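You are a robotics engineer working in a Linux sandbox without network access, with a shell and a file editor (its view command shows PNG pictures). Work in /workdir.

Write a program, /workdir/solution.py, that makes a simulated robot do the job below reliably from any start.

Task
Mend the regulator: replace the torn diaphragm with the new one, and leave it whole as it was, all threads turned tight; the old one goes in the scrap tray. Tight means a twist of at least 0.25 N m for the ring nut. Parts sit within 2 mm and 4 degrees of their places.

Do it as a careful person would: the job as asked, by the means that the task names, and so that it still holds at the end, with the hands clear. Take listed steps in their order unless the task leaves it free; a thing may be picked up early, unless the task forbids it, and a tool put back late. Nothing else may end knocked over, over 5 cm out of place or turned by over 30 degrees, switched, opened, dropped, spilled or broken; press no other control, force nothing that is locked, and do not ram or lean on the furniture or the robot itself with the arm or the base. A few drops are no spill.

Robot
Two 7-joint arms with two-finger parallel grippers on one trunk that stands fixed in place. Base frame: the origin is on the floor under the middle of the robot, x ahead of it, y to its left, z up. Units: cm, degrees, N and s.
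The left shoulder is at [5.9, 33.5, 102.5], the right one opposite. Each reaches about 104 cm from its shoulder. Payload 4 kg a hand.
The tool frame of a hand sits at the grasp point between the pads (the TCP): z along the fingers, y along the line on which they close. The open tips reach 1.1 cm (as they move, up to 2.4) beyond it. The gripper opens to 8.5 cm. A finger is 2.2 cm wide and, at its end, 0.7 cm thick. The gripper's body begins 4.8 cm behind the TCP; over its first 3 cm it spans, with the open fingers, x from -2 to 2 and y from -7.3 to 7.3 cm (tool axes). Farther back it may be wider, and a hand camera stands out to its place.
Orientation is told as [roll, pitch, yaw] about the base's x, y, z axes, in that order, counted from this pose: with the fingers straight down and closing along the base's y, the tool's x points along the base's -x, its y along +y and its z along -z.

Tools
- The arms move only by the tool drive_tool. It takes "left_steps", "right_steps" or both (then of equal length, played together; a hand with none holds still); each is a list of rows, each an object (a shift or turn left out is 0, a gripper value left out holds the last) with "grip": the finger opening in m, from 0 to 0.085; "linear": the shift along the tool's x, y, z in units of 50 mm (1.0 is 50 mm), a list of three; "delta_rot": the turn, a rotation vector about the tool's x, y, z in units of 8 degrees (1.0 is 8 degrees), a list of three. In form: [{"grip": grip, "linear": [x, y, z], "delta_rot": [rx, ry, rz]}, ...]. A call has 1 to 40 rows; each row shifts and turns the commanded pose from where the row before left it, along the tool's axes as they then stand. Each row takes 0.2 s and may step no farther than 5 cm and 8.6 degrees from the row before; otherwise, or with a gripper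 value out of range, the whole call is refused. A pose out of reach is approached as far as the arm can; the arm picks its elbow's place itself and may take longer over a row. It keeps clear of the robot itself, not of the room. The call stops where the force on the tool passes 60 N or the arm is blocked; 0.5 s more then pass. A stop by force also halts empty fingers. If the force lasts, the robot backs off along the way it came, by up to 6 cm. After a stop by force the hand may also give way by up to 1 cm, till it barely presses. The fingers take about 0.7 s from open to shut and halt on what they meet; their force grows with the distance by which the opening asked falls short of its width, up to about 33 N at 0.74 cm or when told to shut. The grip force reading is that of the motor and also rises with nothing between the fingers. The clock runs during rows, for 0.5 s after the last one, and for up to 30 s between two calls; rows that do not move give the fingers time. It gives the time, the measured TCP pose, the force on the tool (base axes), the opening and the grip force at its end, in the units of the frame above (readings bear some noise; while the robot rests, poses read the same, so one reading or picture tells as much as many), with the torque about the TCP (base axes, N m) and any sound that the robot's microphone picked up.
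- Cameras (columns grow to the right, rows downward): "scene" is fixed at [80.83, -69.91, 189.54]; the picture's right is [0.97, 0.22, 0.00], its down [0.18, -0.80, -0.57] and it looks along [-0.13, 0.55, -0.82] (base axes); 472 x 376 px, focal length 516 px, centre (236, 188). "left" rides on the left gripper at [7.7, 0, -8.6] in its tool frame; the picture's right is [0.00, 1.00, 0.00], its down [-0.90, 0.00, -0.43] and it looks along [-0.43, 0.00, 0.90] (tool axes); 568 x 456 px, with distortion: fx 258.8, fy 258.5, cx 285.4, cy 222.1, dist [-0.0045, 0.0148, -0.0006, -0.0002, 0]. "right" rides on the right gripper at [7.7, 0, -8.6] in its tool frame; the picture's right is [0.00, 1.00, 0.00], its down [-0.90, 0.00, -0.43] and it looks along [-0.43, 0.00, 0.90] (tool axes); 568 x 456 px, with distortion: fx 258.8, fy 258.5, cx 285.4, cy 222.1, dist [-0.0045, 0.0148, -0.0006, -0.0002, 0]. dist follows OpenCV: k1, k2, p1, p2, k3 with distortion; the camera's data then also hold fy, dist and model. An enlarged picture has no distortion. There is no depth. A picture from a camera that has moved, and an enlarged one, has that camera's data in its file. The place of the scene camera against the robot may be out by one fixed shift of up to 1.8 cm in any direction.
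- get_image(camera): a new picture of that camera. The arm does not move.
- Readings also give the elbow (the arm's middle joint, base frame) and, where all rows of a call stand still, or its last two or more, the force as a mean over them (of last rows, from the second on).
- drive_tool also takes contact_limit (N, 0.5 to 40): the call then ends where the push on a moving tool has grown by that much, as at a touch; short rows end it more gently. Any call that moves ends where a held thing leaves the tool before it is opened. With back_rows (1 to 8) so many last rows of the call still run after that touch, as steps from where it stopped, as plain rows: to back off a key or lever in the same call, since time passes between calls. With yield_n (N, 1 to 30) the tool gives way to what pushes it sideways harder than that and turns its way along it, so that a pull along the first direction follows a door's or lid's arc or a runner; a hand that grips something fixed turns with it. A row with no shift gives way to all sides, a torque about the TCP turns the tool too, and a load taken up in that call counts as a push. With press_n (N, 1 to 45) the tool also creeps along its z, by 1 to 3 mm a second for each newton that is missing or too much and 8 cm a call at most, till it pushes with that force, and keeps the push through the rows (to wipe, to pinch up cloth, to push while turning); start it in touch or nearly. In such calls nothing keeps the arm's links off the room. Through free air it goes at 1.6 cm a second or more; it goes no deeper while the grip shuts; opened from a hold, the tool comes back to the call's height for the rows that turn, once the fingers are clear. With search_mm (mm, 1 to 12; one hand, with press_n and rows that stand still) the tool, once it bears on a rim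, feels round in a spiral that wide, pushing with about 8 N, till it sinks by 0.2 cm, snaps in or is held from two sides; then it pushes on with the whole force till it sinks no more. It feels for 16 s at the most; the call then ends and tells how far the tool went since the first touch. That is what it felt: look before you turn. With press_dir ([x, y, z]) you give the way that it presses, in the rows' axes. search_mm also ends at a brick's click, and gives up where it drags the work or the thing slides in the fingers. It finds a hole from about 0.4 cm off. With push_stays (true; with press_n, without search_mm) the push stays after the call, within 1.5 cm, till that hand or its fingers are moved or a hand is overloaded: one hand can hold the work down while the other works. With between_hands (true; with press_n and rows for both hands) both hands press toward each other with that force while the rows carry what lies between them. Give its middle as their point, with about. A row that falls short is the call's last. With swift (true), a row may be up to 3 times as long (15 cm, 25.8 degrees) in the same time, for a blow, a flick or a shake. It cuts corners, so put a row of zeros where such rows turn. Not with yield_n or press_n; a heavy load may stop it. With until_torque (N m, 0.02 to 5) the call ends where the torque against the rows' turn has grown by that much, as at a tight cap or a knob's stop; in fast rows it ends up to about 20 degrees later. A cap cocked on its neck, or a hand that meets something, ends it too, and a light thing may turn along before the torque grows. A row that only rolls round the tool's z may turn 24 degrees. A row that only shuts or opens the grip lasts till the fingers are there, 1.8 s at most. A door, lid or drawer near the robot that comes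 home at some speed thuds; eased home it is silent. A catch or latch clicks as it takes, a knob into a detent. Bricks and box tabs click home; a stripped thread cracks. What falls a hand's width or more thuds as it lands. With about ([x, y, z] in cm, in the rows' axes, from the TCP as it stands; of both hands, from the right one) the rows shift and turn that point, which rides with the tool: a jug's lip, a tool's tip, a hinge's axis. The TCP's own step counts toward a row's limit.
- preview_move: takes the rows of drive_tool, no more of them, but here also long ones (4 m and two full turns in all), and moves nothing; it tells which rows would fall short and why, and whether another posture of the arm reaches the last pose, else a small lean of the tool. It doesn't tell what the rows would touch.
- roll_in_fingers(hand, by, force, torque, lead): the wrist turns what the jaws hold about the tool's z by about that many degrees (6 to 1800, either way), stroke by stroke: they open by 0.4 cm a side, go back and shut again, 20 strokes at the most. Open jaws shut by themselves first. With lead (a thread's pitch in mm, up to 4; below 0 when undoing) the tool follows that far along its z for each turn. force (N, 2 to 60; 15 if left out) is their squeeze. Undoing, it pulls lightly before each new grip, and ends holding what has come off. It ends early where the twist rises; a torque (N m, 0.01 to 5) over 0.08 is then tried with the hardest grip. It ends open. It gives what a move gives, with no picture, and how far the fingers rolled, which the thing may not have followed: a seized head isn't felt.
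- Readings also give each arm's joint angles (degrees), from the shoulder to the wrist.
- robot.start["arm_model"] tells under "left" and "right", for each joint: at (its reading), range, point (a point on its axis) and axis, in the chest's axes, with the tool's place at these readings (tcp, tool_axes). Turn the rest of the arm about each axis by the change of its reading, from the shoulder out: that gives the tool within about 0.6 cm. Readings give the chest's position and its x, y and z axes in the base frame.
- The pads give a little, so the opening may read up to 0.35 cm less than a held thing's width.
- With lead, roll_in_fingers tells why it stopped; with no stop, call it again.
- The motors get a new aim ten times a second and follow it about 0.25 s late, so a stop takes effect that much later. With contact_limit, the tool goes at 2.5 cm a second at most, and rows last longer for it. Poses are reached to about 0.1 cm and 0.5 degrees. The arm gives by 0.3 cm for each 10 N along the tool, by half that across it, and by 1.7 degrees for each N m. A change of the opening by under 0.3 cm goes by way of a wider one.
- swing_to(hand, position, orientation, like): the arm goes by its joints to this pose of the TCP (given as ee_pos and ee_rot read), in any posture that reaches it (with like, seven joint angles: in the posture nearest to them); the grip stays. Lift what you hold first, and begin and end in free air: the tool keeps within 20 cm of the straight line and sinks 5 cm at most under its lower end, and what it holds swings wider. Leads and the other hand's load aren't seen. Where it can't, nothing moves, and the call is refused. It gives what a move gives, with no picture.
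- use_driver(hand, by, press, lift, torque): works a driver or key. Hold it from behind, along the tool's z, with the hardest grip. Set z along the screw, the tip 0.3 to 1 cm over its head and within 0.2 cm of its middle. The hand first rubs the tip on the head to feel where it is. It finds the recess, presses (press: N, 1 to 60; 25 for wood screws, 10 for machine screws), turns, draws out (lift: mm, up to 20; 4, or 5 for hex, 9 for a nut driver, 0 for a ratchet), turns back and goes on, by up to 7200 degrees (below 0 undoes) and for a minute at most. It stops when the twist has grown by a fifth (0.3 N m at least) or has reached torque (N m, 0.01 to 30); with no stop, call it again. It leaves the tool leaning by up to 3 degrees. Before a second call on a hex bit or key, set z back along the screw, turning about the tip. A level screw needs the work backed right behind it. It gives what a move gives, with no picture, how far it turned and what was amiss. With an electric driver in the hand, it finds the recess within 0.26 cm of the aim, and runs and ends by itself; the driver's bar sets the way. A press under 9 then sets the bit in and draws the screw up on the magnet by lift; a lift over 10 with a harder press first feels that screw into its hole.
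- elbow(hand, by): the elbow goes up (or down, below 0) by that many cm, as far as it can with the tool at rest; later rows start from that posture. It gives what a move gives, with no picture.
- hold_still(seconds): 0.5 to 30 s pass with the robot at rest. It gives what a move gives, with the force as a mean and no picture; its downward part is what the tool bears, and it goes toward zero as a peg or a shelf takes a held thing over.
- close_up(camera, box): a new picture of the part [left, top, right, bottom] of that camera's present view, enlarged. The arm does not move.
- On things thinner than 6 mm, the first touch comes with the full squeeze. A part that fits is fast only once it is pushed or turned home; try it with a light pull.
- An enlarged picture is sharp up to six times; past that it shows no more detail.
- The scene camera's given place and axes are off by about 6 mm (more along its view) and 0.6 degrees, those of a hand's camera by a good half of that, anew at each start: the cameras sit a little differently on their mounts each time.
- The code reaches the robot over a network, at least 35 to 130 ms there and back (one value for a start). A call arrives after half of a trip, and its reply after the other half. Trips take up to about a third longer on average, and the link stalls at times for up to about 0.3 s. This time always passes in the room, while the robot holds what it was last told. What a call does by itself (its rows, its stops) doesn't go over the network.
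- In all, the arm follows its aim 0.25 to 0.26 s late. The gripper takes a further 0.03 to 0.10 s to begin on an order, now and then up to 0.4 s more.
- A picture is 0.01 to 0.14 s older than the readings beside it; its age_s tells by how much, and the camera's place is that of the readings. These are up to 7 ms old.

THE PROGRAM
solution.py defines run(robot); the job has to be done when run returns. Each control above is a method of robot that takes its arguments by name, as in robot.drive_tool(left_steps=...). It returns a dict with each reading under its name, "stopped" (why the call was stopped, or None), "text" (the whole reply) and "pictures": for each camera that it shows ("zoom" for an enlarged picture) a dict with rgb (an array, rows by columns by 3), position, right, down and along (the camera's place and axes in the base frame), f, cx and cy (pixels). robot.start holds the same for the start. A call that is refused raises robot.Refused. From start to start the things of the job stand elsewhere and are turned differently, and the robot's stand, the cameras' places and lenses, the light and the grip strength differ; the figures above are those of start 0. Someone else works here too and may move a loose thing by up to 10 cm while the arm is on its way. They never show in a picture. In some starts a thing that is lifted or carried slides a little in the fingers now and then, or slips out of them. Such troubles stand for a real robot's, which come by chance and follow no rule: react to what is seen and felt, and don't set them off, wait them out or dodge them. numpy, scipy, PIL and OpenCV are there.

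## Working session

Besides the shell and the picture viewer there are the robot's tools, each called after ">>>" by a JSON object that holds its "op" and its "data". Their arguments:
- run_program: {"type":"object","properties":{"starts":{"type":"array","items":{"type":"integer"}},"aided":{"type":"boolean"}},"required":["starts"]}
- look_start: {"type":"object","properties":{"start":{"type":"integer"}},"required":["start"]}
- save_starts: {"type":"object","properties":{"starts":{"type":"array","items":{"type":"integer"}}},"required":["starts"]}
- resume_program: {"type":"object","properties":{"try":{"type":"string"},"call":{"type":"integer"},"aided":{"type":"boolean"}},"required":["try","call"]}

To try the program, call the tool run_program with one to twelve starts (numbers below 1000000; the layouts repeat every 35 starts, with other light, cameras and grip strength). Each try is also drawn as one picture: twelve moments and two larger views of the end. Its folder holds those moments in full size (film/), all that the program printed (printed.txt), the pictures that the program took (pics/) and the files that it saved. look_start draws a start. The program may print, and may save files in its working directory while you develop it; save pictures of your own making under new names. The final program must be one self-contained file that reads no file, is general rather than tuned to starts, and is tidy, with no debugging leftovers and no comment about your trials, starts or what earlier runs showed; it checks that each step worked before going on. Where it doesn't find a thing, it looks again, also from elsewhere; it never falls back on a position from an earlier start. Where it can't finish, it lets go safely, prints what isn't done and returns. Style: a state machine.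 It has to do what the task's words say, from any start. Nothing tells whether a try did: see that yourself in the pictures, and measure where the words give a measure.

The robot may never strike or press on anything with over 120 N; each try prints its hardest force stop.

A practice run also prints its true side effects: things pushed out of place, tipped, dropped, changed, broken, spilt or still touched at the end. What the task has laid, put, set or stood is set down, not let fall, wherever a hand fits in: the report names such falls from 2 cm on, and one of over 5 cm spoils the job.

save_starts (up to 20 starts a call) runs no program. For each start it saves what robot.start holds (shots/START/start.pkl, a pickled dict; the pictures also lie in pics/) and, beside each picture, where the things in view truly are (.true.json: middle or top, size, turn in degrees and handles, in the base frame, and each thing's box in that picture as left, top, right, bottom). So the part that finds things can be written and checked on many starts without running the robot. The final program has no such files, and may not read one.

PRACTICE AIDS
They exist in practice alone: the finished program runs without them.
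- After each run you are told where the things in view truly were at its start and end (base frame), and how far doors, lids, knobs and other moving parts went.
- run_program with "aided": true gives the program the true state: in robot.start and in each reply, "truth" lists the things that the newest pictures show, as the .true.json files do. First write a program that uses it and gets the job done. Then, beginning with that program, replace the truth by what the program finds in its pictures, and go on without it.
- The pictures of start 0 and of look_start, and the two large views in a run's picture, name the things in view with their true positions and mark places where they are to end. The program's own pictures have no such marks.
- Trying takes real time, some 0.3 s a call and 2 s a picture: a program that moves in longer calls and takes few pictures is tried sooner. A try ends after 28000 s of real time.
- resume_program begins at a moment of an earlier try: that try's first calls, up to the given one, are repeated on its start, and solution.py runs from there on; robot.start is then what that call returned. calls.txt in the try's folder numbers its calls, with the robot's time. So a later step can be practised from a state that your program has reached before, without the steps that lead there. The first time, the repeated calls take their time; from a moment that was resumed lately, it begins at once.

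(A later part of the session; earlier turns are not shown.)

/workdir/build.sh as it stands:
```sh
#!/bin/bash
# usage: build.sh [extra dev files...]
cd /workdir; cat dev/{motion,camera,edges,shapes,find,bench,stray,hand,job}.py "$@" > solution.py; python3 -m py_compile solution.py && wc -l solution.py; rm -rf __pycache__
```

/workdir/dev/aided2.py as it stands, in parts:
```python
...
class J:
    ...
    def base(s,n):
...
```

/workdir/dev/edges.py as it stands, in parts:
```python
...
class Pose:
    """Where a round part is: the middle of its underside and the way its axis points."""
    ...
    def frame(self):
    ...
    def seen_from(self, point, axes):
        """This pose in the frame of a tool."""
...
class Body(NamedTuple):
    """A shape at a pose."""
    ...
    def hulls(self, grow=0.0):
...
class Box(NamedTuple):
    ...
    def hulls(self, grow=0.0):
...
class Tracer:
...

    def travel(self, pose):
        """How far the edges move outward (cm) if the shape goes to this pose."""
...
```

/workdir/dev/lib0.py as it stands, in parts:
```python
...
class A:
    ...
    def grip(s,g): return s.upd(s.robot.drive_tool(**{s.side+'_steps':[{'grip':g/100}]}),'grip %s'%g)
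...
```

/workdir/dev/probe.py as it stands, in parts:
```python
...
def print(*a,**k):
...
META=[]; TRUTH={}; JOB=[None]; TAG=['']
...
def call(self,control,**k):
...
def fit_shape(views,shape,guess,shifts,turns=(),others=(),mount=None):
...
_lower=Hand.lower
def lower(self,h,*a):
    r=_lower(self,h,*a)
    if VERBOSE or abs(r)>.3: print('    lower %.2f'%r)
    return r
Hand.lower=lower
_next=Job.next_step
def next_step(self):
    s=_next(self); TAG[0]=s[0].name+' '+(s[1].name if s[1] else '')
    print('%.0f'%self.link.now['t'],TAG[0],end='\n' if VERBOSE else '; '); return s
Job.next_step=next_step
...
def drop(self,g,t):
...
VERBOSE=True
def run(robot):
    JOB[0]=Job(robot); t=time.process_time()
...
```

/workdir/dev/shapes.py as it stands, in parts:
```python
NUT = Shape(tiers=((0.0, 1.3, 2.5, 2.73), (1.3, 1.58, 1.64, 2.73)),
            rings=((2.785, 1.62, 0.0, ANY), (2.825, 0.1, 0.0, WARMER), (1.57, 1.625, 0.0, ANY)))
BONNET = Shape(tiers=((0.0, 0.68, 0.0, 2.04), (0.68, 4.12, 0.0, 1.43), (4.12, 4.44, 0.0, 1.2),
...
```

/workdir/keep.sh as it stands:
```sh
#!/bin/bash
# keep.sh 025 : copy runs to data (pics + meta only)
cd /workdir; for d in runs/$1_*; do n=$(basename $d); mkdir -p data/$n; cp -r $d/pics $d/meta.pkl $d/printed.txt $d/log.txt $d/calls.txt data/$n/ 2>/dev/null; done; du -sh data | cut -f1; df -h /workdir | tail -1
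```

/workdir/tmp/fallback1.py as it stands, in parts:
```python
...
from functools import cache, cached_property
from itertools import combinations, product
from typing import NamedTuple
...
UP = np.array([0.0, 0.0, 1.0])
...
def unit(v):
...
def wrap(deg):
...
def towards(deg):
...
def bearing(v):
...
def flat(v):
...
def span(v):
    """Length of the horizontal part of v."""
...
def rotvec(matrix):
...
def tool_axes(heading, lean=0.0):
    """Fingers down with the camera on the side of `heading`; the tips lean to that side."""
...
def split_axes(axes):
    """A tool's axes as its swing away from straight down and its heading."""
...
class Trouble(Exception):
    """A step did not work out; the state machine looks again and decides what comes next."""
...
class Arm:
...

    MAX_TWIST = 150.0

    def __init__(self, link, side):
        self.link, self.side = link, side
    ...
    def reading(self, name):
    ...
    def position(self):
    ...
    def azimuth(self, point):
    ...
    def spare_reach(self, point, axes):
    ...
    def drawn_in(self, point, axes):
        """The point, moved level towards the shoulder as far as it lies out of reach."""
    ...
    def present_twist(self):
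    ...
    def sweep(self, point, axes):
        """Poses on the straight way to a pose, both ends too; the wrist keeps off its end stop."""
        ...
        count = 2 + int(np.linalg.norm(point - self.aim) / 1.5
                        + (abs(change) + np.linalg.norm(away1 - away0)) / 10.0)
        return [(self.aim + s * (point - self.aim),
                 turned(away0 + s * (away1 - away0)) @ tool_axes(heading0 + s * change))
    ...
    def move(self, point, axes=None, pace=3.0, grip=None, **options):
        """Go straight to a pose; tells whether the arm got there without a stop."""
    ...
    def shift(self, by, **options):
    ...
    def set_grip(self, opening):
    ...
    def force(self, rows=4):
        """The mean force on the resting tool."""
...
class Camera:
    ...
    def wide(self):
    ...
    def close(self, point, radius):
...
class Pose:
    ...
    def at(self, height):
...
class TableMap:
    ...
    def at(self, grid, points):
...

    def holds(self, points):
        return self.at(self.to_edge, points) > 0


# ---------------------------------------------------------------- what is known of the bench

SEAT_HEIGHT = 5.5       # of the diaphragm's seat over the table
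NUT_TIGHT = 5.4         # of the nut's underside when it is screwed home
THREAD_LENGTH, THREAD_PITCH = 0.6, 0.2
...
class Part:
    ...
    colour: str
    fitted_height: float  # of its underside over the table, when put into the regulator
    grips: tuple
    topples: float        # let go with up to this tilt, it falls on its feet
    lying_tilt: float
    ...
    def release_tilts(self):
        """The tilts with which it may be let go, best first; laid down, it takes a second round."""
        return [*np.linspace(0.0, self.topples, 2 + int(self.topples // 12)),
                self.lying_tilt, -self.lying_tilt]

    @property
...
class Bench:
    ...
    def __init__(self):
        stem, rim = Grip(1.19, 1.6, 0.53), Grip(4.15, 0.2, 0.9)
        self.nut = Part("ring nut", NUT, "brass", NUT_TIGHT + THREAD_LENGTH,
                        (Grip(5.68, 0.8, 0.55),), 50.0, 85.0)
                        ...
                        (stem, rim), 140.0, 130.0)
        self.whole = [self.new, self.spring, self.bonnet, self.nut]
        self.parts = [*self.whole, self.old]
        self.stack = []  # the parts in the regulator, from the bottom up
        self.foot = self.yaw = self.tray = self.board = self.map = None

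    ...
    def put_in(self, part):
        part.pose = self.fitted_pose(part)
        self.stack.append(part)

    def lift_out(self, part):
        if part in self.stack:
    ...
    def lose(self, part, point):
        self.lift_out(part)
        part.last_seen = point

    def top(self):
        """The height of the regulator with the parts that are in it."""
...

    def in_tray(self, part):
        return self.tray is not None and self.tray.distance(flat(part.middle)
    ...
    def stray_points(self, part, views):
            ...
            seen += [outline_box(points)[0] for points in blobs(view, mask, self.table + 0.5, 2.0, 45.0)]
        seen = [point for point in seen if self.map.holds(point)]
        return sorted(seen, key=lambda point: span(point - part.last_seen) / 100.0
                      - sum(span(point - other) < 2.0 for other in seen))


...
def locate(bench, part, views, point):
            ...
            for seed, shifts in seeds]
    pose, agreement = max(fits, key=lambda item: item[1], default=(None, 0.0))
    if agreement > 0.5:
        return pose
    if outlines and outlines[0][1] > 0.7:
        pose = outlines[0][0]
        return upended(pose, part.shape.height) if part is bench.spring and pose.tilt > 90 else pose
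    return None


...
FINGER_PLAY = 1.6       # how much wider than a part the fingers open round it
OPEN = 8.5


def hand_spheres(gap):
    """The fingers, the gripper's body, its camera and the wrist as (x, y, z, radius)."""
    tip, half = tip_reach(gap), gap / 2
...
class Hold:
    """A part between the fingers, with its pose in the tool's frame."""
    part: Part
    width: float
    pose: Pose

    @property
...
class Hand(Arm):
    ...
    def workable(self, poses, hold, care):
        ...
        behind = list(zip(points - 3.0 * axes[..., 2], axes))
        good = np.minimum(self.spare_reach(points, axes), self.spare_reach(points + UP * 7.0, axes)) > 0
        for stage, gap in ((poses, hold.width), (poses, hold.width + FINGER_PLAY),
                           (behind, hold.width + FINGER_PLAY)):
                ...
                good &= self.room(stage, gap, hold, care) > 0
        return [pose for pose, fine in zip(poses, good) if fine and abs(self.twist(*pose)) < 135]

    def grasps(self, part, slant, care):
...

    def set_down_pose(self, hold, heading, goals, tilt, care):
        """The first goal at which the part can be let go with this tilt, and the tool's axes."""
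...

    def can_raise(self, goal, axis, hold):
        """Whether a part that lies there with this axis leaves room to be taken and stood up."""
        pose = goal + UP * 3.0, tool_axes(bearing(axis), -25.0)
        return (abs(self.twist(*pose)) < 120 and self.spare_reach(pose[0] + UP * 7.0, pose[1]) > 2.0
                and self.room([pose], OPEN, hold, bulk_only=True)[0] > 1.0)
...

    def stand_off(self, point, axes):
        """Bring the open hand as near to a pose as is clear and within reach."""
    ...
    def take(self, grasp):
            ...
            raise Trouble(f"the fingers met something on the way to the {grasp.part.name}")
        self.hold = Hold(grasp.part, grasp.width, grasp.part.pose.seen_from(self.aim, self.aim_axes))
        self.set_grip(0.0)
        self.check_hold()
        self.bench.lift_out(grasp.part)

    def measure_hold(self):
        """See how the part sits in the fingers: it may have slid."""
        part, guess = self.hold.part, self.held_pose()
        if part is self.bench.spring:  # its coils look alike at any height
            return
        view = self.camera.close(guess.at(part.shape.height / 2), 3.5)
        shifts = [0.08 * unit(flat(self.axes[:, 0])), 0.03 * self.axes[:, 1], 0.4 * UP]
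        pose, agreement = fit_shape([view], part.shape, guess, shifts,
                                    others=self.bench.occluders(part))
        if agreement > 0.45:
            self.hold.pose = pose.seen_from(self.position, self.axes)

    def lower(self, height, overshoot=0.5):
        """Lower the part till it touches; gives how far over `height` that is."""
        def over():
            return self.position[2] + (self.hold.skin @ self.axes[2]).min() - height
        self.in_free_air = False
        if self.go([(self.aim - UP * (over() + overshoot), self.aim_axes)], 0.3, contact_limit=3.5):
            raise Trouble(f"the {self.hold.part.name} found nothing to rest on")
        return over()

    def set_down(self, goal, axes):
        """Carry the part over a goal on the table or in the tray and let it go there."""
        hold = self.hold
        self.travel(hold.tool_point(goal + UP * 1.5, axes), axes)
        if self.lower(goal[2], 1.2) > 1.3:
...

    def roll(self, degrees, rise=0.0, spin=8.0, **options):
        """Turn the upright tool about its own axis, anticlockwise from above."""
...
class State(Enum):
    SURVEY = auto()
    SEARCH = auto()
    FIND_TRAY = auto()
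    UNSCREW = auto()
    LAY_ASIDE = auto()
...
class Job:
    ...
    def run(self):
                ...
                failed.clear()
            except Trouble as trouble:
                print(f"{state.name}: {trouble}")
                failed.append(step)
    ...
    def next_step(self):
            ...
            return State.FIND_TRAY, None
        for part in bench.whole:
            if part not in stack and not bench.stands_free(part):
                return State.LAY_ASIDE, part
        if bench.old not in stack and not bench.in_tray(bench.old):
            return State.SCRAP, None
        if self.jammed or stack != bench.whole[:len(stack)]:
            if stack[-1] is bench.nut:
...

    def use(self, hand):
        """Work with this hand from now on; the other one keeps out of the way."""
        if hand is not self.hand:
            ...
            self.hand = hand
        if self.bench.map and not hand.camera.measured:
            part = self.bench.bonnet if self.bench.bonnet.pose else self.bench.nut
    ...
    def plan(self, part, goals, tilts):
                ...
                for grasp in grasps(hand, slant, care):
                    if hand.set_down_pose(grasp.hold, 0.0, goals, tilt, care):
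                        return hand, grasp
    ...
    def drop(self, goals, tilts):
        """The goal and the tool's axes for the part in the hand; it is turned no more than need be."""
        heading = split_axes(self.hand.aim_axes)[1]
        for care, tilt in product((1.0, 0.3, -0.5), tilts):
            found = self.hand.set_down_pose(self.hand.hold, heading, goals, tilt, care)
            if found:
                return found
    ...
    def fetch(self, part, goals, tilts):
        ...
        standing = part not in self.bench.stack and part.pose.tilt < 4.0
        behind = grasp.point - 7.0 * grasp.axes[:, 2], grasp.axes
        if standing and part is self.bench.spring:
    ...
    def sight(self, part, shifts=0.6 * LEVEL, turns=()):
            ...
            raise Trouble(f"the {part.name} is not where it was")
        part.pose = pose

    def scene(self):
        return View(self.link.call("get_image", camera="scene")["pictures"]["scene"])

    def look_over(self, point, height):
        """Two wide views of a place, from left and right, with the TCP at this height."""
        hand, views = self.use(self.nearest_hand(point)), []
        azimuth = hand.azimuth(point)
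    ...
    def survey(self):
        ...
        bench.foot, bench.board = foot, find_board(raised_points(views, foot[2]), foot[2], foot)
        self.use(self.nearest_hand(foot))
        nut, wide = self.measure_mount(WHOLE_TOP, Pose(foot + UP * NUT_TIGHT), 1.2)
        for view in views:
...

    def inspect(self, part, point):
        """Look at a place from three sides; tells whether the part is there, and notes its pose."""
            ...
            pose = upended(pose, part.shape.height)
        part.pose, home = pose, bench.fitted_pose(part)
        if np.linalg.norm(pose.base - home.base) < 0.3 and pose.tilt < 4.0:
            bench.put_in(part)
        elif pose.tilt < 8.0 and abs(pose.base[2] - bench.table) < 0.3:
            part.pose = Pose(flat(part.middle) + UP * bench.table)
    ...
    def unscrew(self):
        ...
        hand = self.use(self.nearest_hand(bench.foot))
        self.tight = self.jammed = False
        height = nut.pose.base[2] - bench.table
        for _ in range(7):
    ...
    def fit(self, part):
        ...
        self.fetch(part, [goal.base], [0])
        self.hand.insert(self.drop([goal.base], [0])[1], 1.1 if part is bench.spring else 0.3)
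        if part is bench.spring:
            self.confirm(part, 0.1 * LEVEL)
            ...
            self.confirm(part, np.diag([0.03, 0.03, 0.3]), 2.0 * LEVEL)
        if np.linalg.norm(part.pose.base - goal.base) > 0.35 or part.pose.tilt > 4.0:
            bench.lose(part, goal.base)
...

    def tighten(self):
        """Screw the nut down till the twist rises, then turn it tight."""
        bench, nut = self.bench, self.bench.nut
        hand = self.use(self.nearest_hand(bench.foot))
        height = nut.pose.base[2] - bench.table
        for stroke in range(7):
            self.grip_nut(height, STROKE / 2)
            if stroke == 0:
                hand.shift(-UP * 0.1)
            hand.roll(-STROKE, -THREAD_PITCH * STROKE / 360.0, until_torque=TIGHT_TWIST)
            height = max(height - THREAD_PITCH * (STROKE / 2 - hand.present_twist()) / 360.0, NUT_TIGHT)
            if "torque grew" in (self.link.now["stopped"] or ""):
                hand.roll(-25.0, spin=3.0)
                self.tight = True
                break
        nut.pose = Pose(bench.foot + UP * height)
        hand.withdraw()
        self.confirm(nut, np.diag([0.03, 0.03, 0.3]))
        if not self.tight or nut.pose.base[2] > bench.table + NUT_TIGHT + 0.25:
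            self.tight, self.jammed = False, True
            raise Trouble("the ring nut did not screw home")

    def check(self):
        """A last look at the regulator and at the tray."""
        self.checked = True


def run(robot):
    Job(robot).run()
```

```bash
cd /workdir && export OMP_NUM_THREADS=1 && rm -rf data/026_start0 data/026_start4 && python3 - <<'E'
import re
def sub(f,a,b):
    s=open(f).read(); assert s.count(a)==1,(f,a,s.count(a)); open(f,'w').write(s.replace(a,b))
def between(f,a,b,new):
    s=open(f).read(); i=s.index(a); j=s.index(b,i); open(f,'w').write(s[:i]+new+s[j:])
open('tmp/ed.py','w').write('''def sub(f,a,b):
    f='/workdir/dev/'+f+'.py'; s=open(f).read(); assert s.count(a)==1,(f,a,s.count(a)); open(f,'w').write(s.replace(a,b))
def between(f,a,b,new):
    f='/workdir/dev/'+f+'.py'; s=open(f).read(); i=s.index(a); j=s.index(b,i) if b else len(s); open(f,'w').write(s[:i]+new+s[j:])
''')
E
cat > tmp/e.py <<'E'
from ed import *
sub('motion','''    MAX_TWIST = 150.0

''','')
sub('motion','/ 1.5\n                        + (abs(change)','/ 0.6\n                        + (abs(change)')
sub('hand','''OPEN = 8.5
''','''OPEN = 8.5
MOST_TWIST = 135.0      # of the wrist, either way
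SLIDE = 1.0             # how far a part may sink in the fingers unnoticed
HOVER = SLIDE + 0.9     # how high a part is brought over the place where it is to go
''')
sub('hand','''    """A part between the fingers, with its pose in the tool's frame."""
    part: Part
    width: float
    pose: Pose
''','''    """A part between the fingers: its pose in the tool's frame, and how far pictures err on it."""
    part: Part
    width: float
    pose: Pose
    bias: np.ndarray = field(default_factory=lambda: np.zeros(3))
''')
sub('hand','''        good = np.minimum(self.spare_reach(points, axes), self.spare_reach(points + UP * 7.0, axes)) > 0
''','''        good = np.all([self.spare_reach(points + UP * lift, axes) > care for lift in (0.0, 7.0)], 0)
''')
sub('hand','''        return [pose for pose, fine in zip(poses, good) if fine and abs(self.twist(*pose)) < 135]
''','''        return [pose for pose in compress(poses, good) if abs(self.twist(*pose)) < MOST_TWIST]
''')
sub('motion','from itertools import combinations, product','from itertools import combinations, compress, product')
sub('hand','abs(self.twist(*pose)) < 135]\n        cost','abs(self.twist(*pose)) < MOST_TWIST]\n        cost')
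between('hand','    def set_down_pose(','    def can_raise(','''    def set_down_pose(self, hold, goals, tilt, care):
        """The first goal at which the part can be let go with this tilt, and the tool's axes."""
        heading, lean = split_axes(self.aim_axes)[1], hold.slant - tilt
        if not LEANS[0] <= lean <= LEANS[1]:
            return None
        for goal in goals:
            twist = self.present_twist() - wrap(self.azimuth(goal) - self.azimuth(self.aim))
            turns = [turn for turn in range(-330, 331, 15) if abs(twist + turn) < 180]
            choices = [tool_axes(heading + turn, lean) for turn in sorted(turns, key=abs)]
            poses = [(hold.tool_point(goal, axes), axes) for axes in choices]
            for _, axes in self.workable(poses, hold, care):
                if abs(tilt) <= hold.part.topples or self.can_raise(goal, axes, hold):
                    return goal, axes
        return None

''')
sub('hand','''    def can_raise(self, goal, axis, hold):
        """Whether a part that lies there with this axis leaves room to be taken and stood up."""
        pose = goal + UP * 3.0, tool_axes(bearing(axis), -25.0)
''','''    def can_raise(self, goal, axes, hold):
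        """Whether a part that is laid down there leaves room to be taken again and stood up."""
        pose = goal + UP * 3.0, tool_axes(bearing(axes @ hold.pose.axis), -25.0)
''')
between('hand','    def travel(','    def stand_off(','''    def clearance(self, poses, grip):
        """For each pose, the room that the hand has, and the part in it even if it slides."""
        rooms = [self.room(poses, gap, self.hold) for gap in {self.gap, grip or self.gap}]
        if self.hold:
            skin = self.hold.skin
            points = np.array([point + skin @ axes.T for point, axes in poses])
            rooms += [self.bench.room(points - UP * sunk, self.hold.part).min(1)
                      for sunk in (0.0, SLIDE)]
        return np.min(rooms, 0)

    def arc(self, point, axes, grip, pace, slope):
        """The way to a pose, raised wherever it must be to clear everything; loads stay low."""
        way = self.sweep(point, axes)
        heights = np.linspace(self.aim[2], point[2], len(way))
        along = np.linspace(0.0, span(point - self.aim), len(way))
        if self.hold:
            heights[1:-1] = heights.min() + np.minimum(along, along[::-1])[1:-1].clip(0, 8) / 2

        def poses(indices):
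            return [(self.drawn_in(flat(way[i][0]) + UP * heights[i], way[i][1]), way[i][1])
                    for i in indices]
        tight = np.arange(len(way))
        while len(tight := tight[self.clearance(poses(tight), grip) < 0.7]):
            heights[tight] += 0.4
            if heights.max() > self.bench.table + 70.0:
                raise Trouble("there is no clear way")
        apart = np.maximum(np.abs(along[:, None] - along) - 0.6 * pace, 0.0)
        heights = (heights - slope * apart).max(1)
        return poses(range(len(way)))

    def travel(self, point, axes, grip=None):
        """Go straight up, over to the pose and down to it."""
        pace, slope = (1.5, 2.0) if self.hold else (3.0, 0.5)
        arc = self.arc(point, axes, grip, pace, slope)
        for leg, speed, opening in ((arc[:1], 0.7 * pace, None), (arc[1:], pace, grip),
                                    ([(point, axes)], 0.7 * pace, None)):
            needed = leg[-1] is arc[-1] or np.linalg.norm(leg[-1][0] - self.aim) > 0.05
            if needed and not self.go(leg, speed, opening):
                raise Trouble("the arm did not get there")

''')
between('hand','        self.hold = Hold(grasp.part, grasp.width, grasp.part.pose.seen_from(self.aim','    def lower(','''        self.set_grip(0.0)
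        pose = grasp.part.pose.seen_from(self.position, self.axes)
        self.hold = Hold(grasp.part, grasp.width, Pose(pose.base * [1, 0, 1], pose.axis))
        self.check_hold()
        self.bench.lift_out(grasp.part)

    def sight_hold(self):
        """By how much the held part shows off the place where it is thought to be (tool's axes)."""
        part, guess = self.hold.part, self.held_pose()
        if part is self.bench.spring:  # its coils look alike at any height
            return self.hold.bias
        view = self.camera.close(guess.at(part.shape.height / 2), 3.5)
        shifts = [0.08 * unit(flat(self.axes[:, 0])), 0.03 * self.axes[:, 1], 0.5 * UP]
        pose, agreement = fit_shape([view], part.shape, guess, shifts,
                                    others=self.bench.occluders(part))
        return (pose.base - guess.base) @ self.axes if agreement > 0.45 else self.hold.bias

    def note_hold(self):
        """Look at a part that was just gripped, to have something to compare with."""
        self.hold.bias = self.sight_hold().clip(-0.3, 0.3)

    def follow_slide(self):
        self.hold.pose.base = self.hold.pose.base + self.sight_hold() - self.hold.bias

    def height_over(self, level):
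        """How far the held part's lowest point is over this level."""
        return self.position[2] + (self.hold.skin @ self.axes[2]).min() - level

''')
between('hand','    def lower(','    def roll(','''    def lower(self, level, overshoot=0.5):
        """Lower the part till it touches something."""
        self.in_free_air = False
        way = [(self.aim - UP * (self.height_over(level) + overshoot), self.aim_axes)]
        if self.go(way, 0.3, contact_limit=3.5):
            raise Trouble(f"the {self.hold.part.name} found nothing to rest on")

    def set_down(self, goal, axes):
        """Carry the part over a goal on the table or in the tray and let it go there."""
        part = self.hold.part
        self.travel(self.hold.tool_point(goal + UP * HOVER, axes), axes)
        self.lower(goal[2], 1.2)
        if self.height_over(goal[2]) > 1.5:
            self.bench.map.block(goal, part.shape.radius + 2.0)
            raise Trouble(f"something is in the way of the {part.name}")
        pose = self.held_pose()
        part.last_seen = flat(pose.base) + UP * goal[2]
        if pose.tilt < 20.0:
            part.pose = Pose(part.last_seen)
        self.withdraw()

    def insert(self, axes):
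        """Carry the part over the regulator, feel it into its place and let it go."""
        part = self.hold.part
        goal = self.bench.fitted_pose(part).base
        ready = flat(goal) + UP * (self.bench.top() + HOVER)
        self.travel(self.hold.tool_point(ready, axes), axes)
        self.follow_slide()
        centre = flat(self.hold.tool_point(ready, axes))
        self.go([(centre + UP * self.aim[2], axes)], 0.5)
        probes = (radius * towards(turn) for radius in (0.12, 0.24) for turn in (0, 120, 240, 60, 180, 300))
        for attempt in range(14):
            self.lower(goal[2])
            if self.height_over(goal[2]) > part.slack and attempt % 4 == 0:
                self.follow_slide()
            if self.height_over(goal[2]) < part.slack:
                self.bench.put_in(part)
                self.withdraw()
                return
            self.go([(flat(self.aim) + UP * (self.position[2] - 0.15), axes)])
            push = flat(self.force())
            if attempt < 6 and span(push) > 0.3:
                self.shift(0.06 * unit(push) + 0.1 * UP)
            else:
                self.shift(0.45 * UP)
                self.move(centre + next(probes, 0.0) + UP * self.aim[2])
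        self.bench.in_doubt = True
        raise Trouble(f"the {part.name} does not go in")

''')
# bench
sub('bench','''    fitted_height: float  # of its underside over the table, when put into the regulator
''','''    fitted_height: float  # of its underside over the table, when put into the regulator
    slack: float          # felt this much too high, it still counts as in
''')
between('bench','        self.nut = Part(','        self.whole','''        self.nut = Part("ring nut", NUT, "brass", NUT_TIGHT + THREAD_LENGTH, 0.28,
                        (Grip(5.68, 0.8, 0.55),), 50.0, 85.0)
        self.bonnet = Part("bonnet", BONNET, "brass", SEAT_HEIGHT + 0.4, 0.3,
                           (Grip(2.97, 2.7, 0.7),), 15.0, 100.0)
        self.spring = Part("spring", SPRING, "coiled", SEAT_HEIGHT + 0.6, 1.1,
                           (Grip(1.95, 1.9, 0.6),), 5.0, 90.0)
        self.new = Part("new diaphragm", DISC, "orange", SEAT_HEIGHT, 0.4, (stem, rim), 50.0, 130.0)
        self.old = Part("torn diaphragm", TORN, "dull", SEAT_HEIGHT, 0.4, (stem, rim), 140.0, 130.0)
''')
sub('bench','''        return [*np.linspace(0.0, self.topples, 2 + int(self.topples // 12)),
                self.lying_tilt, -self.lying_tilt]
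''','''        tilts = [*np.linspace(0.0, self.topples, 2 + int(self.topples // 12))[1:], self.lying_tilt]
        return [0.0] + [sign * tilt for tilt in tilts for sign in (1, -1)]
''')
sub('bench','''        self.foot = self.yaw''','''        self.in_doubt = False  # whether something may have upset them
        self.foot = self.yaw''')
sub('bench','''        self.stack.append(part)
''','''        self.stack.append(part)
        self.in_doubt = False
''')
sub('bench','''        part.last_seen = point
''','''        part.last_seen = point
        self.in_doubt |= span(point - self.foot) < 9.0
''')
sub('bench','''        seen = [point for point in seen if self.map.holds(point)]
        return sorted(seen, key=lambda point: span(point - part.last_seen) / 100.0
                      - sum(span(point - other) < 2.0 for other in seen))
''','''        groups = [[other for other in seen if span(point - other) < 2.5]
                  for point in seen if self.map.holds(point)]
        groups.sort(key=lambda group: span(group[0] - part.last_seen) / 100.0 - len(group))
        return [np.median(group, 0) for group in groups]
''')
sub('find','''    def holds(self, points):
        return self.at(self.to_edge, points) > 0
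''','''    def holds(self, points):
        return self.at(self.to_edge, points) > 0

    def block(self, point, radius):
        """Note that something stands here."""
        apart = np.linalg.norm((self.points - point)[..., :2], axis=2)
        self.bare_radius = np.minimum(self.bare_radius, np.maximum(apart - radius, 0.0))
''')
sub('shapes','''(1.57, 1.625, 0.0, ANY)))''','''(1.57, 1.625, 0.0, ANY),
                   (2.47, 0.0, 0.0, ANY)))''')
sub('stray','''    pose, agreement = max(fits, key=lambda item: item[1], default=(None, 0.0))
    if agreement > 0.5:
        return pose
    if outlines and outlines[0][1] > 0.7:
        pose = outlines[0][0]
        return upended(pose, part.shape.height) if part is bench.spring and pose.tilt > 90 else pose
    return None
''','''    for found, least in ((fits, 0.5), (outlines, 0.7)):
        for pose, fit in sorted(found, key=lambda item: -item[1]):
            lowest = np.vstack(Body(part.shape, pose).hulls())[:, 2].min()
            if fit > least and lowest > bench.table - 0.5:
                return upended(pose, part.shape.height) if part is bench.spring and pose.tilt > 90 else pose
    return None
''')
# job
sub('job','''    SEARCH = auto()
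''','''    SEARCH = auto()
    RECHECK = auto()
''')
sub('job','''            except Trouble as trouble:
                print(f"{state.name}: {trouble}")''','''            except (Trouble, ValueError, cv2.error) as trouble:
                print(f"{state.name}: {trouble}")''')
sub('job','''        for part in bench.whole:
            if part not in stack and not bench.stands_free(part):
                return State.LAY_ASIDE, part
        if bench.old not in stack and not bench.in_tray(bench.old):
            return State.SCRAP, None
''','''        for part in reversed(bench.whole):
            if part not in stack and not bench.stands_free(part):
                return State.LAY_ASIDE, part
        if bench.old not in stack and not bench.in_tray(bench.old):
            return State.SCRAP, None
        if bench.in_doubt and stack:
            return State.RECHECK, stack[-1]
''')
sub('job','''    def use(self, hand):
        """Work with this hand from now on; the other one keeps out of the way."""''','''    def use(self, hand, closely=True):
        """Work with this hand from now on; the other one keeps out of the way."""''')
sub('job','if self.bench.map and not hand.camera.measured:','if closely and not hand.camera.measured:')
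sub('job','hand, views = self.use(self.nearest_hand(point)), []','hand, views = self.use(self.nearest_hand(point), closely=False), []')
sub('job','''        self.use(self.nearest_hand(foot))
        nut, wide''','''        self.use(self.nearest_hand(foot), closely=False)
        nut, wide''')
sub('job','hand.set_down_pose(grasp.hold, 0.0, goals, tilt, care)','hand.set_down_pose(grasp.hold, goals, tilt, care)')
sub('job','''        heading = split_axes(self.hand.aim_axes)[1]
        for care, tilt in product((1.0, 0.3, -0.5), tilts):
            found = self.hand.set_down_pose(self.hand.hold, heading, goals, tilt, care)
''','''        for care, tilt in product((1.0, 0.3, -0.5), tilts):
            found = self.hand.set_down_pose(self.hand.hold, goals, tilt, care)
''')
sub('job','behind = grasp.point - 7.0 * grasp.axes[:, 2], grasp.axes','behind = grasp.point - 5.5 * grasp.axes[:, 2], grasp.axes')
sub('job','''    def inspect(self, part, point):''','''    def recheck(self, part):
        """See whether the regulator's topmost part still sits right after a mishap near it."""
        self.bench.lose(part, self.bench.foot)
        self.search(part)

    def inspect(self, part, point):''')
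sub('job','''        part.pose, home = pose, bench.fitted_pose(part)
        if np.linalg.norm(pose.base - home.base) < 0.3 and pose.tilt < 4.0:
            bench.put_in(part)
''','''        part.pose = pose
        if bench.sits_right(part):
            bench.put_in(part)
            part.pose.base[2] = np.clip(pose.base[2], bench.table + NUT_TIGHT, part.pose.base[2]) if part is bench.nut else part.pose.base[2]
''')
sub('bench','''    def in_tray(self''','''    def sits_right(self, part):
        """Whether the part is in its place in the regulator; the nut may be screwed down."""
        off = part.pose.base - self.fitted_pose(part).base
        lowest = -0.35 - (THREAD_LENGTH if part is self.nut else 0.0)
        return span(off) < 0.35 and lowest < off[2] < 0.35 and part.pose.tilt < 4.0

    def in_tray(self''')
sub('job','''        self.hand.insert(self.drop([goal.base], [0])[1], 1.1 if part is bench.spring else 0.3)
''','''        self.hand.note_hold()
        self.hand.insert(self.drop([goal.base], [0])[1])
''')
sub('job','if np.linalg.norm(part.pose.base - goal.base) > 0.35 or part.pose.tilt > 4.0:','if not bench.sits_right(part):')
between('job','    def tighten(','def run(robot)','''    def tighten(self):
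        """Screw the nut down till the twist rises, and again at once with a fresh grip."""
        bench, nut = self.bench, self.bench.nut
        hand = self.use(self.nearest_hand(bench.foot))
        height = nut.pose.base[2] - bench.table
        for stroke in range(8):
            self.grip_nut(height, STROKE / 2)
            if stroke == 0:
                hand.shift(-UP * 0.1)
            hand.roll(-STROKE, -THREAD_PITCH * STROKE / 360.0, until_torque=TIGHT_TWIST)
            turn = STROKE / 2 - hand.present_twist()
            height = max(height - THREAD_PITCH * turn / 360.0, NUT_TIGHT)
            if "torque grew" in (self.link.now["stopped"] or ""):
                hand.roll(-15.0, spin=3.0)
                self.tight = turn < 45.0
                if self.tight:
                    break
        nut.pose = Pose(bench.foot + UP * height)
        hand.withdraw()
        self.confirm(nut, np.diag([0.03, 0.03, 0.3]))
        if not self.tight or nut.pose.base[2] > bench.table + NUT_TIGHT + 0.3:
            self.tight, self.jammed = False, True
            raise Trouble("the ring nut did not screw home")

    def check(self):
        """A last look at the tray and at the torn diaphragm in it."""
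        self.hand.look_at(self.bench.old.middle, 0.0, 30.0, 14.0)
        if not self.note_tray([self.hand.camera.wide()]):
            raise Trouble("the scrap tray is not where it was")
        self.sight(self.bench.old)
        self.checked = True


''')
E
cd tmp && python3 e.py && cd .. && python3 - <<'E'
s=open('dev/probe.py').read()
a=s.index("def lower(self,h,*a):"); b=s.index("Hand.lower=lower")
s=s[:a]+'''def lower(self,h,*a):
    _lower(self,h,*a); print('    lower %.2f'%self.height_over(h))
_roll=Hand.roll
def roll(self,d,*a,**k):
    t=self.present_twist(); r=_roll(self,d,*a,**k)
    if d<0 and self.gap<6: print('    roll %.0f -> %.0f'%(d,self.present_twist()-t),self.reading('wrist_torque'),self.reading('gripper_force'))
    return r
Hand.roll=roll
'''+s[b:]
open('dev/probe.py','w').write(s)
E
./build.sh dev/probe.py; python3 tmp/t13.py
```

```text
1997 solution.py
025_start1 33 ring nut [52.43 30.91 74.74] tilt 1 | true ([52.4, 30.9, 74.8], 0) 3.2s
026_start6 18 ring nut [68.52  9.41 75.23] tilt 164 | true ([68.5, 9.3, 75.2], 171) 2.5s
026_start6 24 ring nut [70.84 11.16 76.69] tilt 91 | true ([70.7, 11.3, 76.9], 90) 2.6s
028_start17 37 new diaphragm [ 70.4  -21.1   75.08] tilt 2 | true ([70.4, -21.1, 75.1], 0) 1.9s
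028_start2 24 new diaphragm [ 67.38 -20.6   75.09] tilt 3 | true ([67.4, -20.6, 75.1], 0) 1.5s
```

```bash
cd /workdir && cat > tmp/e.py <<'E'
from ed import *
sub('job','''            part.pose.base[2] = np.clip(pose.base[2], bench.table + NUT_TIGHT, part.pose.base[2]) if part is bench.nut else part.pose.base[2]
''','''            if part is bench.nut:
                part.pose.base[2] = min(pose.base[2], part.pose.base[2])
''')
sub('job','''        self.tight = self.jammed = False
        height''','''        bench.in_doubt, self.tight, self.jammed = self.jammed, False, False
        height''')
E
cd tmp && python3 e.py && cd .. && cat > dev/stages.py <<'E'


# ---- development only: after each step, look for every part at the regulator's top
_next2=Job.next_step; SEEN=set()
def next_step2(self):
    b=self.bench; key=tuple(p.name for p in b.stack)
    if b.map and not self.hand.hold and key not in SEEN and all(p.pose for p in b.parts):
        SEEN.add(key); TAG[0]='STAGE'; hand=self.use(self.nearest_hand(b.foot)); point=flat(b.foot)+UP*b.top()
        for twist,lean in ((-120,-5),(0,20),(120,-5)):
            hand.look_at(point,twist,lean,9.0); hand.camera.close(point,6.5)
        META[-1]['stage']=key; pickle.dump(META,open('meta.pkl','wb'))
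    return _next2(self)
Job.next_step=next_step2
E
./build.sh dev/probe.py dev/stages.py
```

```text
2011 solution.py
```

>>> {"op": "run_program", "data": {"starts": [2,5], "aided": true}}

```text
start 2: the program ran to its end; ended at 597 s after 356 calls; force stops 0; side effects: none; picture: runs/029_start2/film.png
truly, at the start (base frame, cm): diaphragm middle [67.4, -20.6, 75.1], turned 65.0 degrees; bonnet middle [57.3, -2.1, 82.3], turned -45.0 degrees; ring nut middle [57.3, -2.1, 80.2], turned -45.0 degrees; scrap tray top [88.1, -20.5, 74.4], turned -30.0 degrees
truly, at the end (base frame, cm): diaphragm middle [57.3, -2.1, 80.7], turned 65.0 degrees; bonnet middle [57.2, -2.1, 82.3], turned -45.0 degrees; ring nut middle [57.3, -2.1, 80.2], turned -34.0 degrees; torn diaphragm middle [88.2, -20.5, 75.5], turned -60.0 degrees; scrap tray top [88.2, -20.4, 74.4], turned -30.0 degrees
truly, parts that move: brown kit box inner wall turns from 90 (shut) to 0 (open) degrees: 0 at the start, 0 to 0 on the way, 0 at the end; brown kit box left front ear turns from 90 (shut) to 0 (open) degrees: -0 at the start, -0 to -0 on the way, -0 at the end; brown kit box right front ear turns from 90 (shut) to 0 (open) degrees: -0 at the start, -0 to -0 on the way, -0 at the end; brown kit box wall top turns from 90 (shut) to 0 (open) degrees: -0 at the start, -0 to -0 on the way, -0 at the end; brown kit box front wall turns from 90 (shut) to 0 (open) degrees: -0 at the start, -0 to -0 on the way, -0 at the end
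FIT: the new diaphragm is not in the fingers
The regulator is mended.

start 5: the program ran to its end; ended at 741 s after 466 calls; force stops 0; side effects: none; picture: runs/029_start5/film.png
truly, at the start (base frame, cm): diaphragm middle [71.0, -20.5, 75.1], turned -146.0 degrees; bonnet middle [64.3, 5.0, 82.3], turned -45.0 degrees; ring nut middle [64.3, 5.0, 80.2], turned -45.0 degrees; scrap tray top [77.6, -7.6, 74.4], turned -44.0 degrees; scrap tray middle [77.6, -7.6, 75.2], turned -44.0 degrees
truly, at the end (base frame, cm): bonnet middle [64.3, 4.9, 82.3], turned -44.0 degrees; ring nut middle [64.3, 5.0, 80.2], turned -25.0 degrees; torn diaphragm middle [77.6, -7.6, 75.5], turned -45.0 degrees; scrap tray top [77.7, -7.7, 74.4], turned -43.0 degrees
truly, parts that move: brown kit box inner wall turns from 90 (shut) to 0 (open) degrees: 0 at the start, 0 to 0 on the way, 0 at the end; brown kit box wall top turns from 90 (shut) to 0 (open) degrees: -0 at the start, -0 to -0 on the way, -0 at the end
FIT: the new diaphragm does not go in
FIT: the bonnet is not in the fingers
The regulator is mended.
```

```bash
cd /workdir && ./keep.sh 029 >/dev/null; cut -c1-170 runs/029_start2/log.txt; echo -----; sed -n '/FIT new/,$p' runs/029_start5/log.txt | cut -c1-170
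```

```text
0 SURVEY 
    fit#6 ring nut 2 q 0.57 d [ 0.09 -0.14 -1.  ] tilt 0.0 err [-0.01  0.07 -0.13] 
    fit#13 ring nut 7 q 0.82 d [-0.   -0.09  0.11] tilt 0.0 err [-0.02 -0.02 -0.02] [ 0.08  0.21  0.43  0.47 -0.    0.29]
67 UNSCREW 
154 LAY_ASIDE ring nut
    drop right [66.28  1.88 73.98] slant -0 lean 0 twist 126
    lower 0.01
    fit#17 ring nut 1 q 0.92 d [-0.05  0.04  0.  ] tilt 0.0 err [-0.08 -0.   -0.02] 
184 LAY_ASIDE bonnet
    drop right [70.28 -6.12 73.98] slant 0 lean 0 twist 7
    lower -0.02
    fit#21 bonnet 1 q 0.81 d [-0.05  0.01  0.  ] tilt 0.0 err [ 0.06  0.   -0.02] 
220 LAY_ASIDE spring
    drop right [61.28  4.88 73.98] slant 0 lean 0 twist -34
    lower 0.01
    fit#25 spring 1 q 0.73 d [-0.09  0.01  0.  ] tilt 0.0 err [-0.06 -0.02 -0.02] 
254 SCRAP 
    drop right [ 88.18 -20.36  74.38] slant 25 lean 25 twist 6
    drop right [ 88.16 -20.48  74.38] slant 25 lean 25 twist 6
    lower -0.09
    fit#30 torn diaphragm 1 q 0.97 d [0.06 0.01 0.  ] tilt 0.0 err [ 0.01  0.05 -0.02] 
297 FIT new diaphragm
    fit#34 diaphragm 1 q 0.90 d [ 0.22 -0.36  0.  ] tilt 0.0 err [ 0.03 -0.   -0.02] 
FIT: the new diaphragm is not in the fingers
310 SEARCH new diaphragm
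    fit#39 diaphragm 3 q 0.82 d [ 0.02  0.01 -0.07] tilt 0.9 err [ 0.01  0.02 -0.1 ] 
    fit#39 diaphragm 3 q 0.91 d [-0.01 -0.    0.23] tilt 177.1 err [0.01 0.02 0.55] 
    fit#39 diaphragm 3 q 0.86 d [ 0.02  0.   -0.06] tilt 0.0 err [ 0.01  0.02 -0.09] 
    fit#39 diaphragm 3 q 0.91 d [-0.   -0.01  0.23] tilt 177.2 err [0.01 0.02 0.55] 
  LOCATE#39 new diaphragm at [ 62.9  -13.38  74.48] -> (array([ 62.81, -13.28,  75.01]), 'tilt 0') true ([62.8, -13.3, 75.1], 0) 1.6s
331 FIT new diaphragm
    fit#40 diaphragm 1 q 0.95 d [0.04 0.02 0.  ] tilt 0.0 err [ 0.05  0.04 -0.02] 
    fit#41 diaphragm 1 q 0.85 d [-0.01 -0.03 -0.04] tilt 0.0 err [-0.04 -0.01 -0.06] 
    drop right [57.28 -2.12 79.48] slant 0 lean 0 twist 14
    fit#42 diaphragm 1 q 0.75 d [-0.04 -0.04 -0.08] tilt 0.1 err [-0.03  0.01 -0.12] 
    lower 0.01
    fit#43 diaphragm 1 q 0.85 d [-0.06  0.01 -0.04] tilt 0.4 err [ 0.02 -0.01 -0.06] 
369 FIT spring
    fit#47 spring 1 q 0.77 d [0.   0.02 0.  ] tilt 0.0 err [-0.06  0.01 -0.02] 
    drop right [57.28 -2.12 80.08] slant -0 lean 0 twist -31
    lower 1.49
    lower 1.62
    lower 1.53
    lower -0.03
    fit#48 spring 1 q 0.75 d [-0.07  0.13  0.  ] tilt 0.0 err [-0.09  0.01 -0.02] 
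424 FIT bonnet
    fit#52 bonnet 1 q 0.76 d [-0.02 -0.02  0.  ] tilt 0.0 err [ 0.04 -0.02 -0.02] 
    fit#53 bonnet 1 q 0.68 d [-0.02 -0.01 -0.09] tilt 0.0 err [ 0.03 -0.05 -0.11] 
    drop right [57.28 -2.12 79.88] slant 0 lean 0 twist -1
    fit#54 bonnet 1 q 0.67 d [-0.08 -0.03 -0.16] tilt 0.0 err [-0.04  0.01 -0.21] 
    lower -0.03
    fit#55 bonnet 1 q 0.87 d [-0.01  0.01  0.05] tilt 0.1 err [ 0.07 -0.02  0.03] 
463 FIT ring nut
    fit#59 ring nut 1 q 0.75 d [0.05 0.01 0.  ] tilt 0.0 err [-0.03  0.01 -0.02] 
    fit#60 ring nut 1 q 0.90 d [-0.09 -0.04 -0.26] tilt 0.0 err [-0.02 -0.02 -0.28] 
    drop right [57.28 -2.12 79.98] slant -0 lean 0 twist -1
    fit#61 ring nut 1 q 0.80 d [-0.06 -0.03 -0.24] tilt 0.0 err [-0.04 -0.05 -0.25] 
    lower 0.12
    fit#62 ring nut 1 q 0.82 d [-0.01  0.02 -0.03] tilt 0.1 err [-0.03 -0.01 -0.05] 
503 TIGHTEN 
    roll -280 -> -280 [ 0.02  0.   -0.02] 22.4
    roll -280 -> -280 [ 0.02 -0.04  0.05] 23.2
    roll -280 -> -280 [-0.06 -0.37 -0.03] 22.4
    roll -280 -> -253 [-0.01 -0.06 -0.1 ] 23.3
    roll -15 -> -15 [-0.04  0.16  0.56] 22.2
    roll -280 -> -1 [ 0.2  -0.03 -0.18] 22.6
    roll -15 -> -15 [-0.03  0.04  0.21] 22.0
    fit#66 ring nut 1 q 0.89 d [-0.03  0.01  0.07] tilt 0.0 err [-0.05 -0.01  0.06] 
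585 CHECK 
    fit#68 torn diaphragm 1 q 0.99 d [-0.09 -0.01  0.  ] tilt 0.0 err [-0.08  0.03 -0.02] 
590 DONE 
The regulator is mended.
cpu 26
-----
300 FIT new diaphragm
    fit#43 bonnet 7 q 0.69 d [-0.05 -0.03  0.06] tilt 0.0 err [-0.02 -0.06  0.06] [ 0.09  0.45 -0.27  0.12 -0.27  0.01]
    fit#44 diaphragm 1 q 0.81 d [ 0.2  -0.41  0.  ] tilt 0.0 err [-0.08 -0.06  0.  ] 
    fit#45 diaphragm 1 q 0.82 d [ 0.14 -0.03  0.23] tilt 0.0 err [ 0.08 -0.07  0.23] 
    drop right [64.35  4.96 79.5 ] slant 5 lean 5 twist -18
    fit#46 diaphragm 1 q 0.78 d [ 0.1  -0.03  0.21] tilt 0.1 err [ 0.08 -0.03  0.27] 
    lower 0.68
    fit#47 diaphragm 1 q 0.83 d [ 0.08 -0.02  0.14] tilt 0.1 err [ 0.02 -0.07  0.13] 
    lower 0.54
    lower 0.75
    lower 0.65
    lower 0.76
    fit#48 diaphragm 1 q 0.73 d [ 0.06 -0.01  0.09] tilt 0.0 err [-0.05 -0.06 -0.05] 
    lower 0.62
    lower 0.55
    lower 0.55
    lower 0.48
    fit#49 diaphragm 1 q 0.68 d [ 0.1  -0.01  0.17] tilt 0.1 err [-0.07  0.03 -0.05] 
    lower 0.54
    lower 0.43
    lower 0.50
    lower 0.56
    fit#50 diaphragm 1 q 0.63 d [ 0.07 -0.02  0.13] tilt 0.0 err [-0.19  0.01 -0.11] 
    lower 0.48
FIT: the new diaphragm does not go in
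422 LAY_ASIDE new diaphragm
    drop right [63.35 -7.04 74.  ] slant 5 lean 5 twist -9
    lower -0.40
    fit#51 diaphragm 1 q 0.83 d [ 0.27 -0.09  0.  ] tilt 0.0 err [ 0.   -0.06  0.  ] 
434 FIT new diaphragm
    fit#52 diaphragm 1 q 0.85 d [ 0.   -0.02  0.  ] tilt 0.0 err [ 0.   -0.09  0.  ] 
    fit#53 diaphragm 1 q 0.85 d [0.16 0.02 0.18] tilt 0.0 err [ 0.16 -0.05  0.18] 
    drop right [64.35  4.96 79.5 ] slant 5 lean 5 twist -3
    fit#54 diaphragm 1 q 0.76 d [0.15 0.02 0.15] tilt 0.0 err [ 0.03 -0.03  0.2 ] 
    lower 0.74
    fit#55 diaphragm 1 q 0.84 d [0.11 0.01 0.09] tilt 0.0 err [ 0.04 -0.05  0.13] 
    lower 0.65
    lower -0.06
    fit#56 diaphragm 1 q 0.99 d [ 0.02 -0.03  0.12] tilt 0.7 err [-0.03 -0.07  0.12] 
486 FIT spring
    fit#60 spring 1 q 0.68 d [0.05 0.   0.  ] tilt 0.0 err [-0.02 -0.02  0.  ] 
    drop left [64.35  4.96 80.1 ] slant -0 lean 0 twist -79
    lower -0.04
    fit#61 spring 1 q 0.74 d [0.03 0.03 0.  ] tilt 0.0 err [-0.02 -0.01  0.  ] 
527 FIT bonnet
    fit#65 bonnet 1 q 0.77 d [ 0. -0.  0.] tilt 0.0 err [ 0.03 -0.04  0.  ] 
    fit#66 bonnet 1 q 0.65 d [ 0.05  0.07 -0.08] tilt 0.0 err [ 0.02  0.01 -0.08] 
    drop left [64.35  4.96 79.9 ] slant 0 lean 0 twist -94
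FIT: the bonnet is not in the fingers
546 SEARCH bonnet
    fit#71 bonnet 3 q 0.80 d [ 0.03  0.01 -0.09] tilt 0.4 err [ 0.05  0.04 -0.11] 
    fit#71 bonnet 3 q 0.23 d [-0.06 -0.02  0.12] tilt 178.7 err [-0.04  0.01  4.7 ] 
    fit#71 bonnet 3 q 0.80 d [ 0.03 -0.01 -0.09] tilt 0.4 err [ 0.05  0.04 -0.11] 
    fit#71 bonnet 3 q 0.18 d [-0.24 -0.12 -0.13] tilt 177.2 err [-0.22 -0.11  4.45] 
  LOCATE#71 bonnet at [73.37 19.59 74.5 ] -> (array([73.14, 19.63, 76.19]), 'tilt 0') true ([73.1, 19.6, 76.4], 0) 2.6s
563 FIT bonnet
    fit#72 bonnet 1 q 0.76 d [-0.02 -0.02  0.  ] tilt 0.0 err [0.02 0.   0.  ] 
    fit#73 bonnet 1 q 0.67 d [ 0.02  0.   -0.06] tilt 0.0 err [ 0.02  0.02 -0.06] 
    drop left [64.35  4.96 79.9 ] slant 0 lean 0 twist -109
    fit#74 bonnet 1 q 0.69 d [ 0.04  0.02 -0.1 ] tilt 0.1 err [ 0.03  0.04 -0.07] 
    lower -0.01
    fit#75 bonnet 1 q 0.73 d [-0.03 -0.01  0.12] tilt 0.2 err [ 0.02 -0.05  0.12] 
605 FIT ring nut
    fit#79 ring nut 1 q 0.69 d [0.05 0.   0.  ] tilt 0.0 err [-0.01  0.02  0.  ] 
    fit#80 ring nut 1 q 0.79 d [-0.05  0.02 -0.19] tilt 0.0 err [-0.05  0.04 -0.19] 
    drop left [64.35  4.96 80.  ] slant -0 lean 0 twist 26
    fit#81 ring nut 1 q 0.76 d [-0.    0.01 -0.15] tilt 0.0 err [ 0.01 -0.05 -0.15] 
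    lower 0.10
    fit#82 ring nut 1 q 0.82 d [0.03 0.02 0.04] tilt 0.5 err [ 0.08 -0.02  0.04] 
646 TIGHTEN 
    roll -280 -> -280 [0.03 0.   0.02] 42.2
    roll -280 -> -280 [-0.03 -0.02 -0.04] 42.6
    roll -280 -> -280 [-0.47 -0.12 -0.01] 42.9
    roll -280 -> -250 [-0.46 -0.41 -0.25] 42.5
    roll -15 -> -15 [-0.06 -0.02  0.81] 42.7
    roll -280 -> -2 [ 0.13 -0.25 -0.68] 42.5
    roll -15 -> -15 [ 0.03 -0.3   0.57] 42.8
    fit#86 ring nut 1 q 0.83 d [-0.03  0.    0.02] tilt 0.0 err [ 0.02 -0.04  0.03] 
730 CHECK 
    fit#88 torn diaphragm 1 q 1.00 d [-0.01  0.    0.  ] tilt 0.0 err [ 0.04 -0.03  0.  ] 
735 DONE 
The regulator is mended.
cpu 31
```

```bash
cd /workdir && cat > dev/instest.py <<'E'


# ---- development only: compares ways to feel a part in
RNG=np.random.default_rng(1)
def settle(hand,kind):
    d=(hand.aim_axes.T@-UP).round(4).tolist(); rows={hand.side+'_steps':[{}]*(3 if kind=='B' else 10)}
    o=dict(press_n=4,search_mm=3) if kind=='B' else dict(press_n=7,yield_n=1.0)
    r=hand.link.call('drive_tool',**rows,press_dir=d,**o)
    hand.aim,hand.aim_axes=hand.position,hand.axes
    return r
_fitstate=Job.fit
def fit(self,part):
    _fitstate(self,part)
    b=self.bench; goal=b.fitted_pose(part).base
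    for size,kind in TRIALS.get(part.name,[]):
        hand=self.hand; hand_,g=self.plan(part,[goal],[0]); self.use(hand_); hand=self.hand
        hand.stand_off(g.point-4.5*g.axes[:,2],g.axes); hand.take(g); hand.note_hold(); axes=hand.aim_axes
        ready=flat(goal)+UP*(b.top()+.6); c=hand.hold.tool_point(ready,axes); hand.go([(flat(hand.aim)+UP*c[2],axes)],1.)
        d=size*towards(RNG.uniform(0,360)); hand.go([(c+d,axes)],.5); hand.lower(goal[2]); h0=hand.height_over(goal[2]); t0=self.link.now['t']; p0=hand.position
        f0=hand.force()
        if h0>part.slack:
            r=settle(hand,kind); h1=hand.height_over(goal[2]); hand.follow_slide()
            print('TRIAL',part.name,kind,'d',d[:2],'f0',f0,'h %.2f -> %.2f (%.2f)'%(h0,h1,hand.height_over(goal[2])),'moved',(hand.position-p0)[:2],'turn %.1f'%np.linalg.norm(rotvec(axes.T@hand.axes)),'F',hand.reading('ft_force'),'%.0fs'%(self.link.now['t']-t0))
        else: print('TRIAL',part.name,'free',d[:2],'%.2f'%h0)
        if hand.height_over(goal[2])<part.slack: b.put_in(part); hand.withdraw()
        else: hand.insert(axes)
Job.fit=fit
TRIALS={'new diaphragm':[(s,k) for s in (.1,.15,.2,.3) for k in 'BC'],'spring':[(s,k) for s in (.15,.2,.3) for k in 'BC'],'bonnet':[(s,k) for s in (.15,.3) for k in 'BC'],'ring nut':[(s,k) for s in (.15,.3) for k in 'BC']}
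def tighten(self): self.tight=self.checked=True
Job.tighten=tighten
E
./build.sh dev/probe.py dev/instest.py
```

```text
2028 solution.py
```

>>> {"op": "run_program", "data": {"starts": [15], "aided": true}}

```text
start 15: the program ran to its end; ended at 818 s after 529 calls; force stops 0; side effects: none; picture: runs/030_start15/film.png
truly, at the start (base frame, cm): diaphragm middle [67.1, 33.1, 75.1], turned 69.0 degrees; bonnet middle [52.0, 44.0, 82.3], turned 0.0 degrees; ring nut middle [52.0, 44.0, 80.2], turned 0.0 degrees; scrap tray top [66.5, 46.6, 74.4], turned 137.0 degrees
truly, at the end (base frame, cm): diaphragm middle [52.0, 44.0, 80.7], turned 76.0 degrees; spring middle [51.9, 44.1, 81.8], turned 13.0 degrees; bonnet middle [52.0, 44.0, 82.3], turned 2.0 degrees; ring nut middle [52.0, 44.0, 80.8], turned -156.0 degrees; torn diaphragm middle [66.5, 46.7, 75.5], turned 0.0 degrees; scrap tray top [66.5, 46.6, 74.4], turned 137.0 degrees
FIT: the spring is not where it was
The regulator is mended.
```

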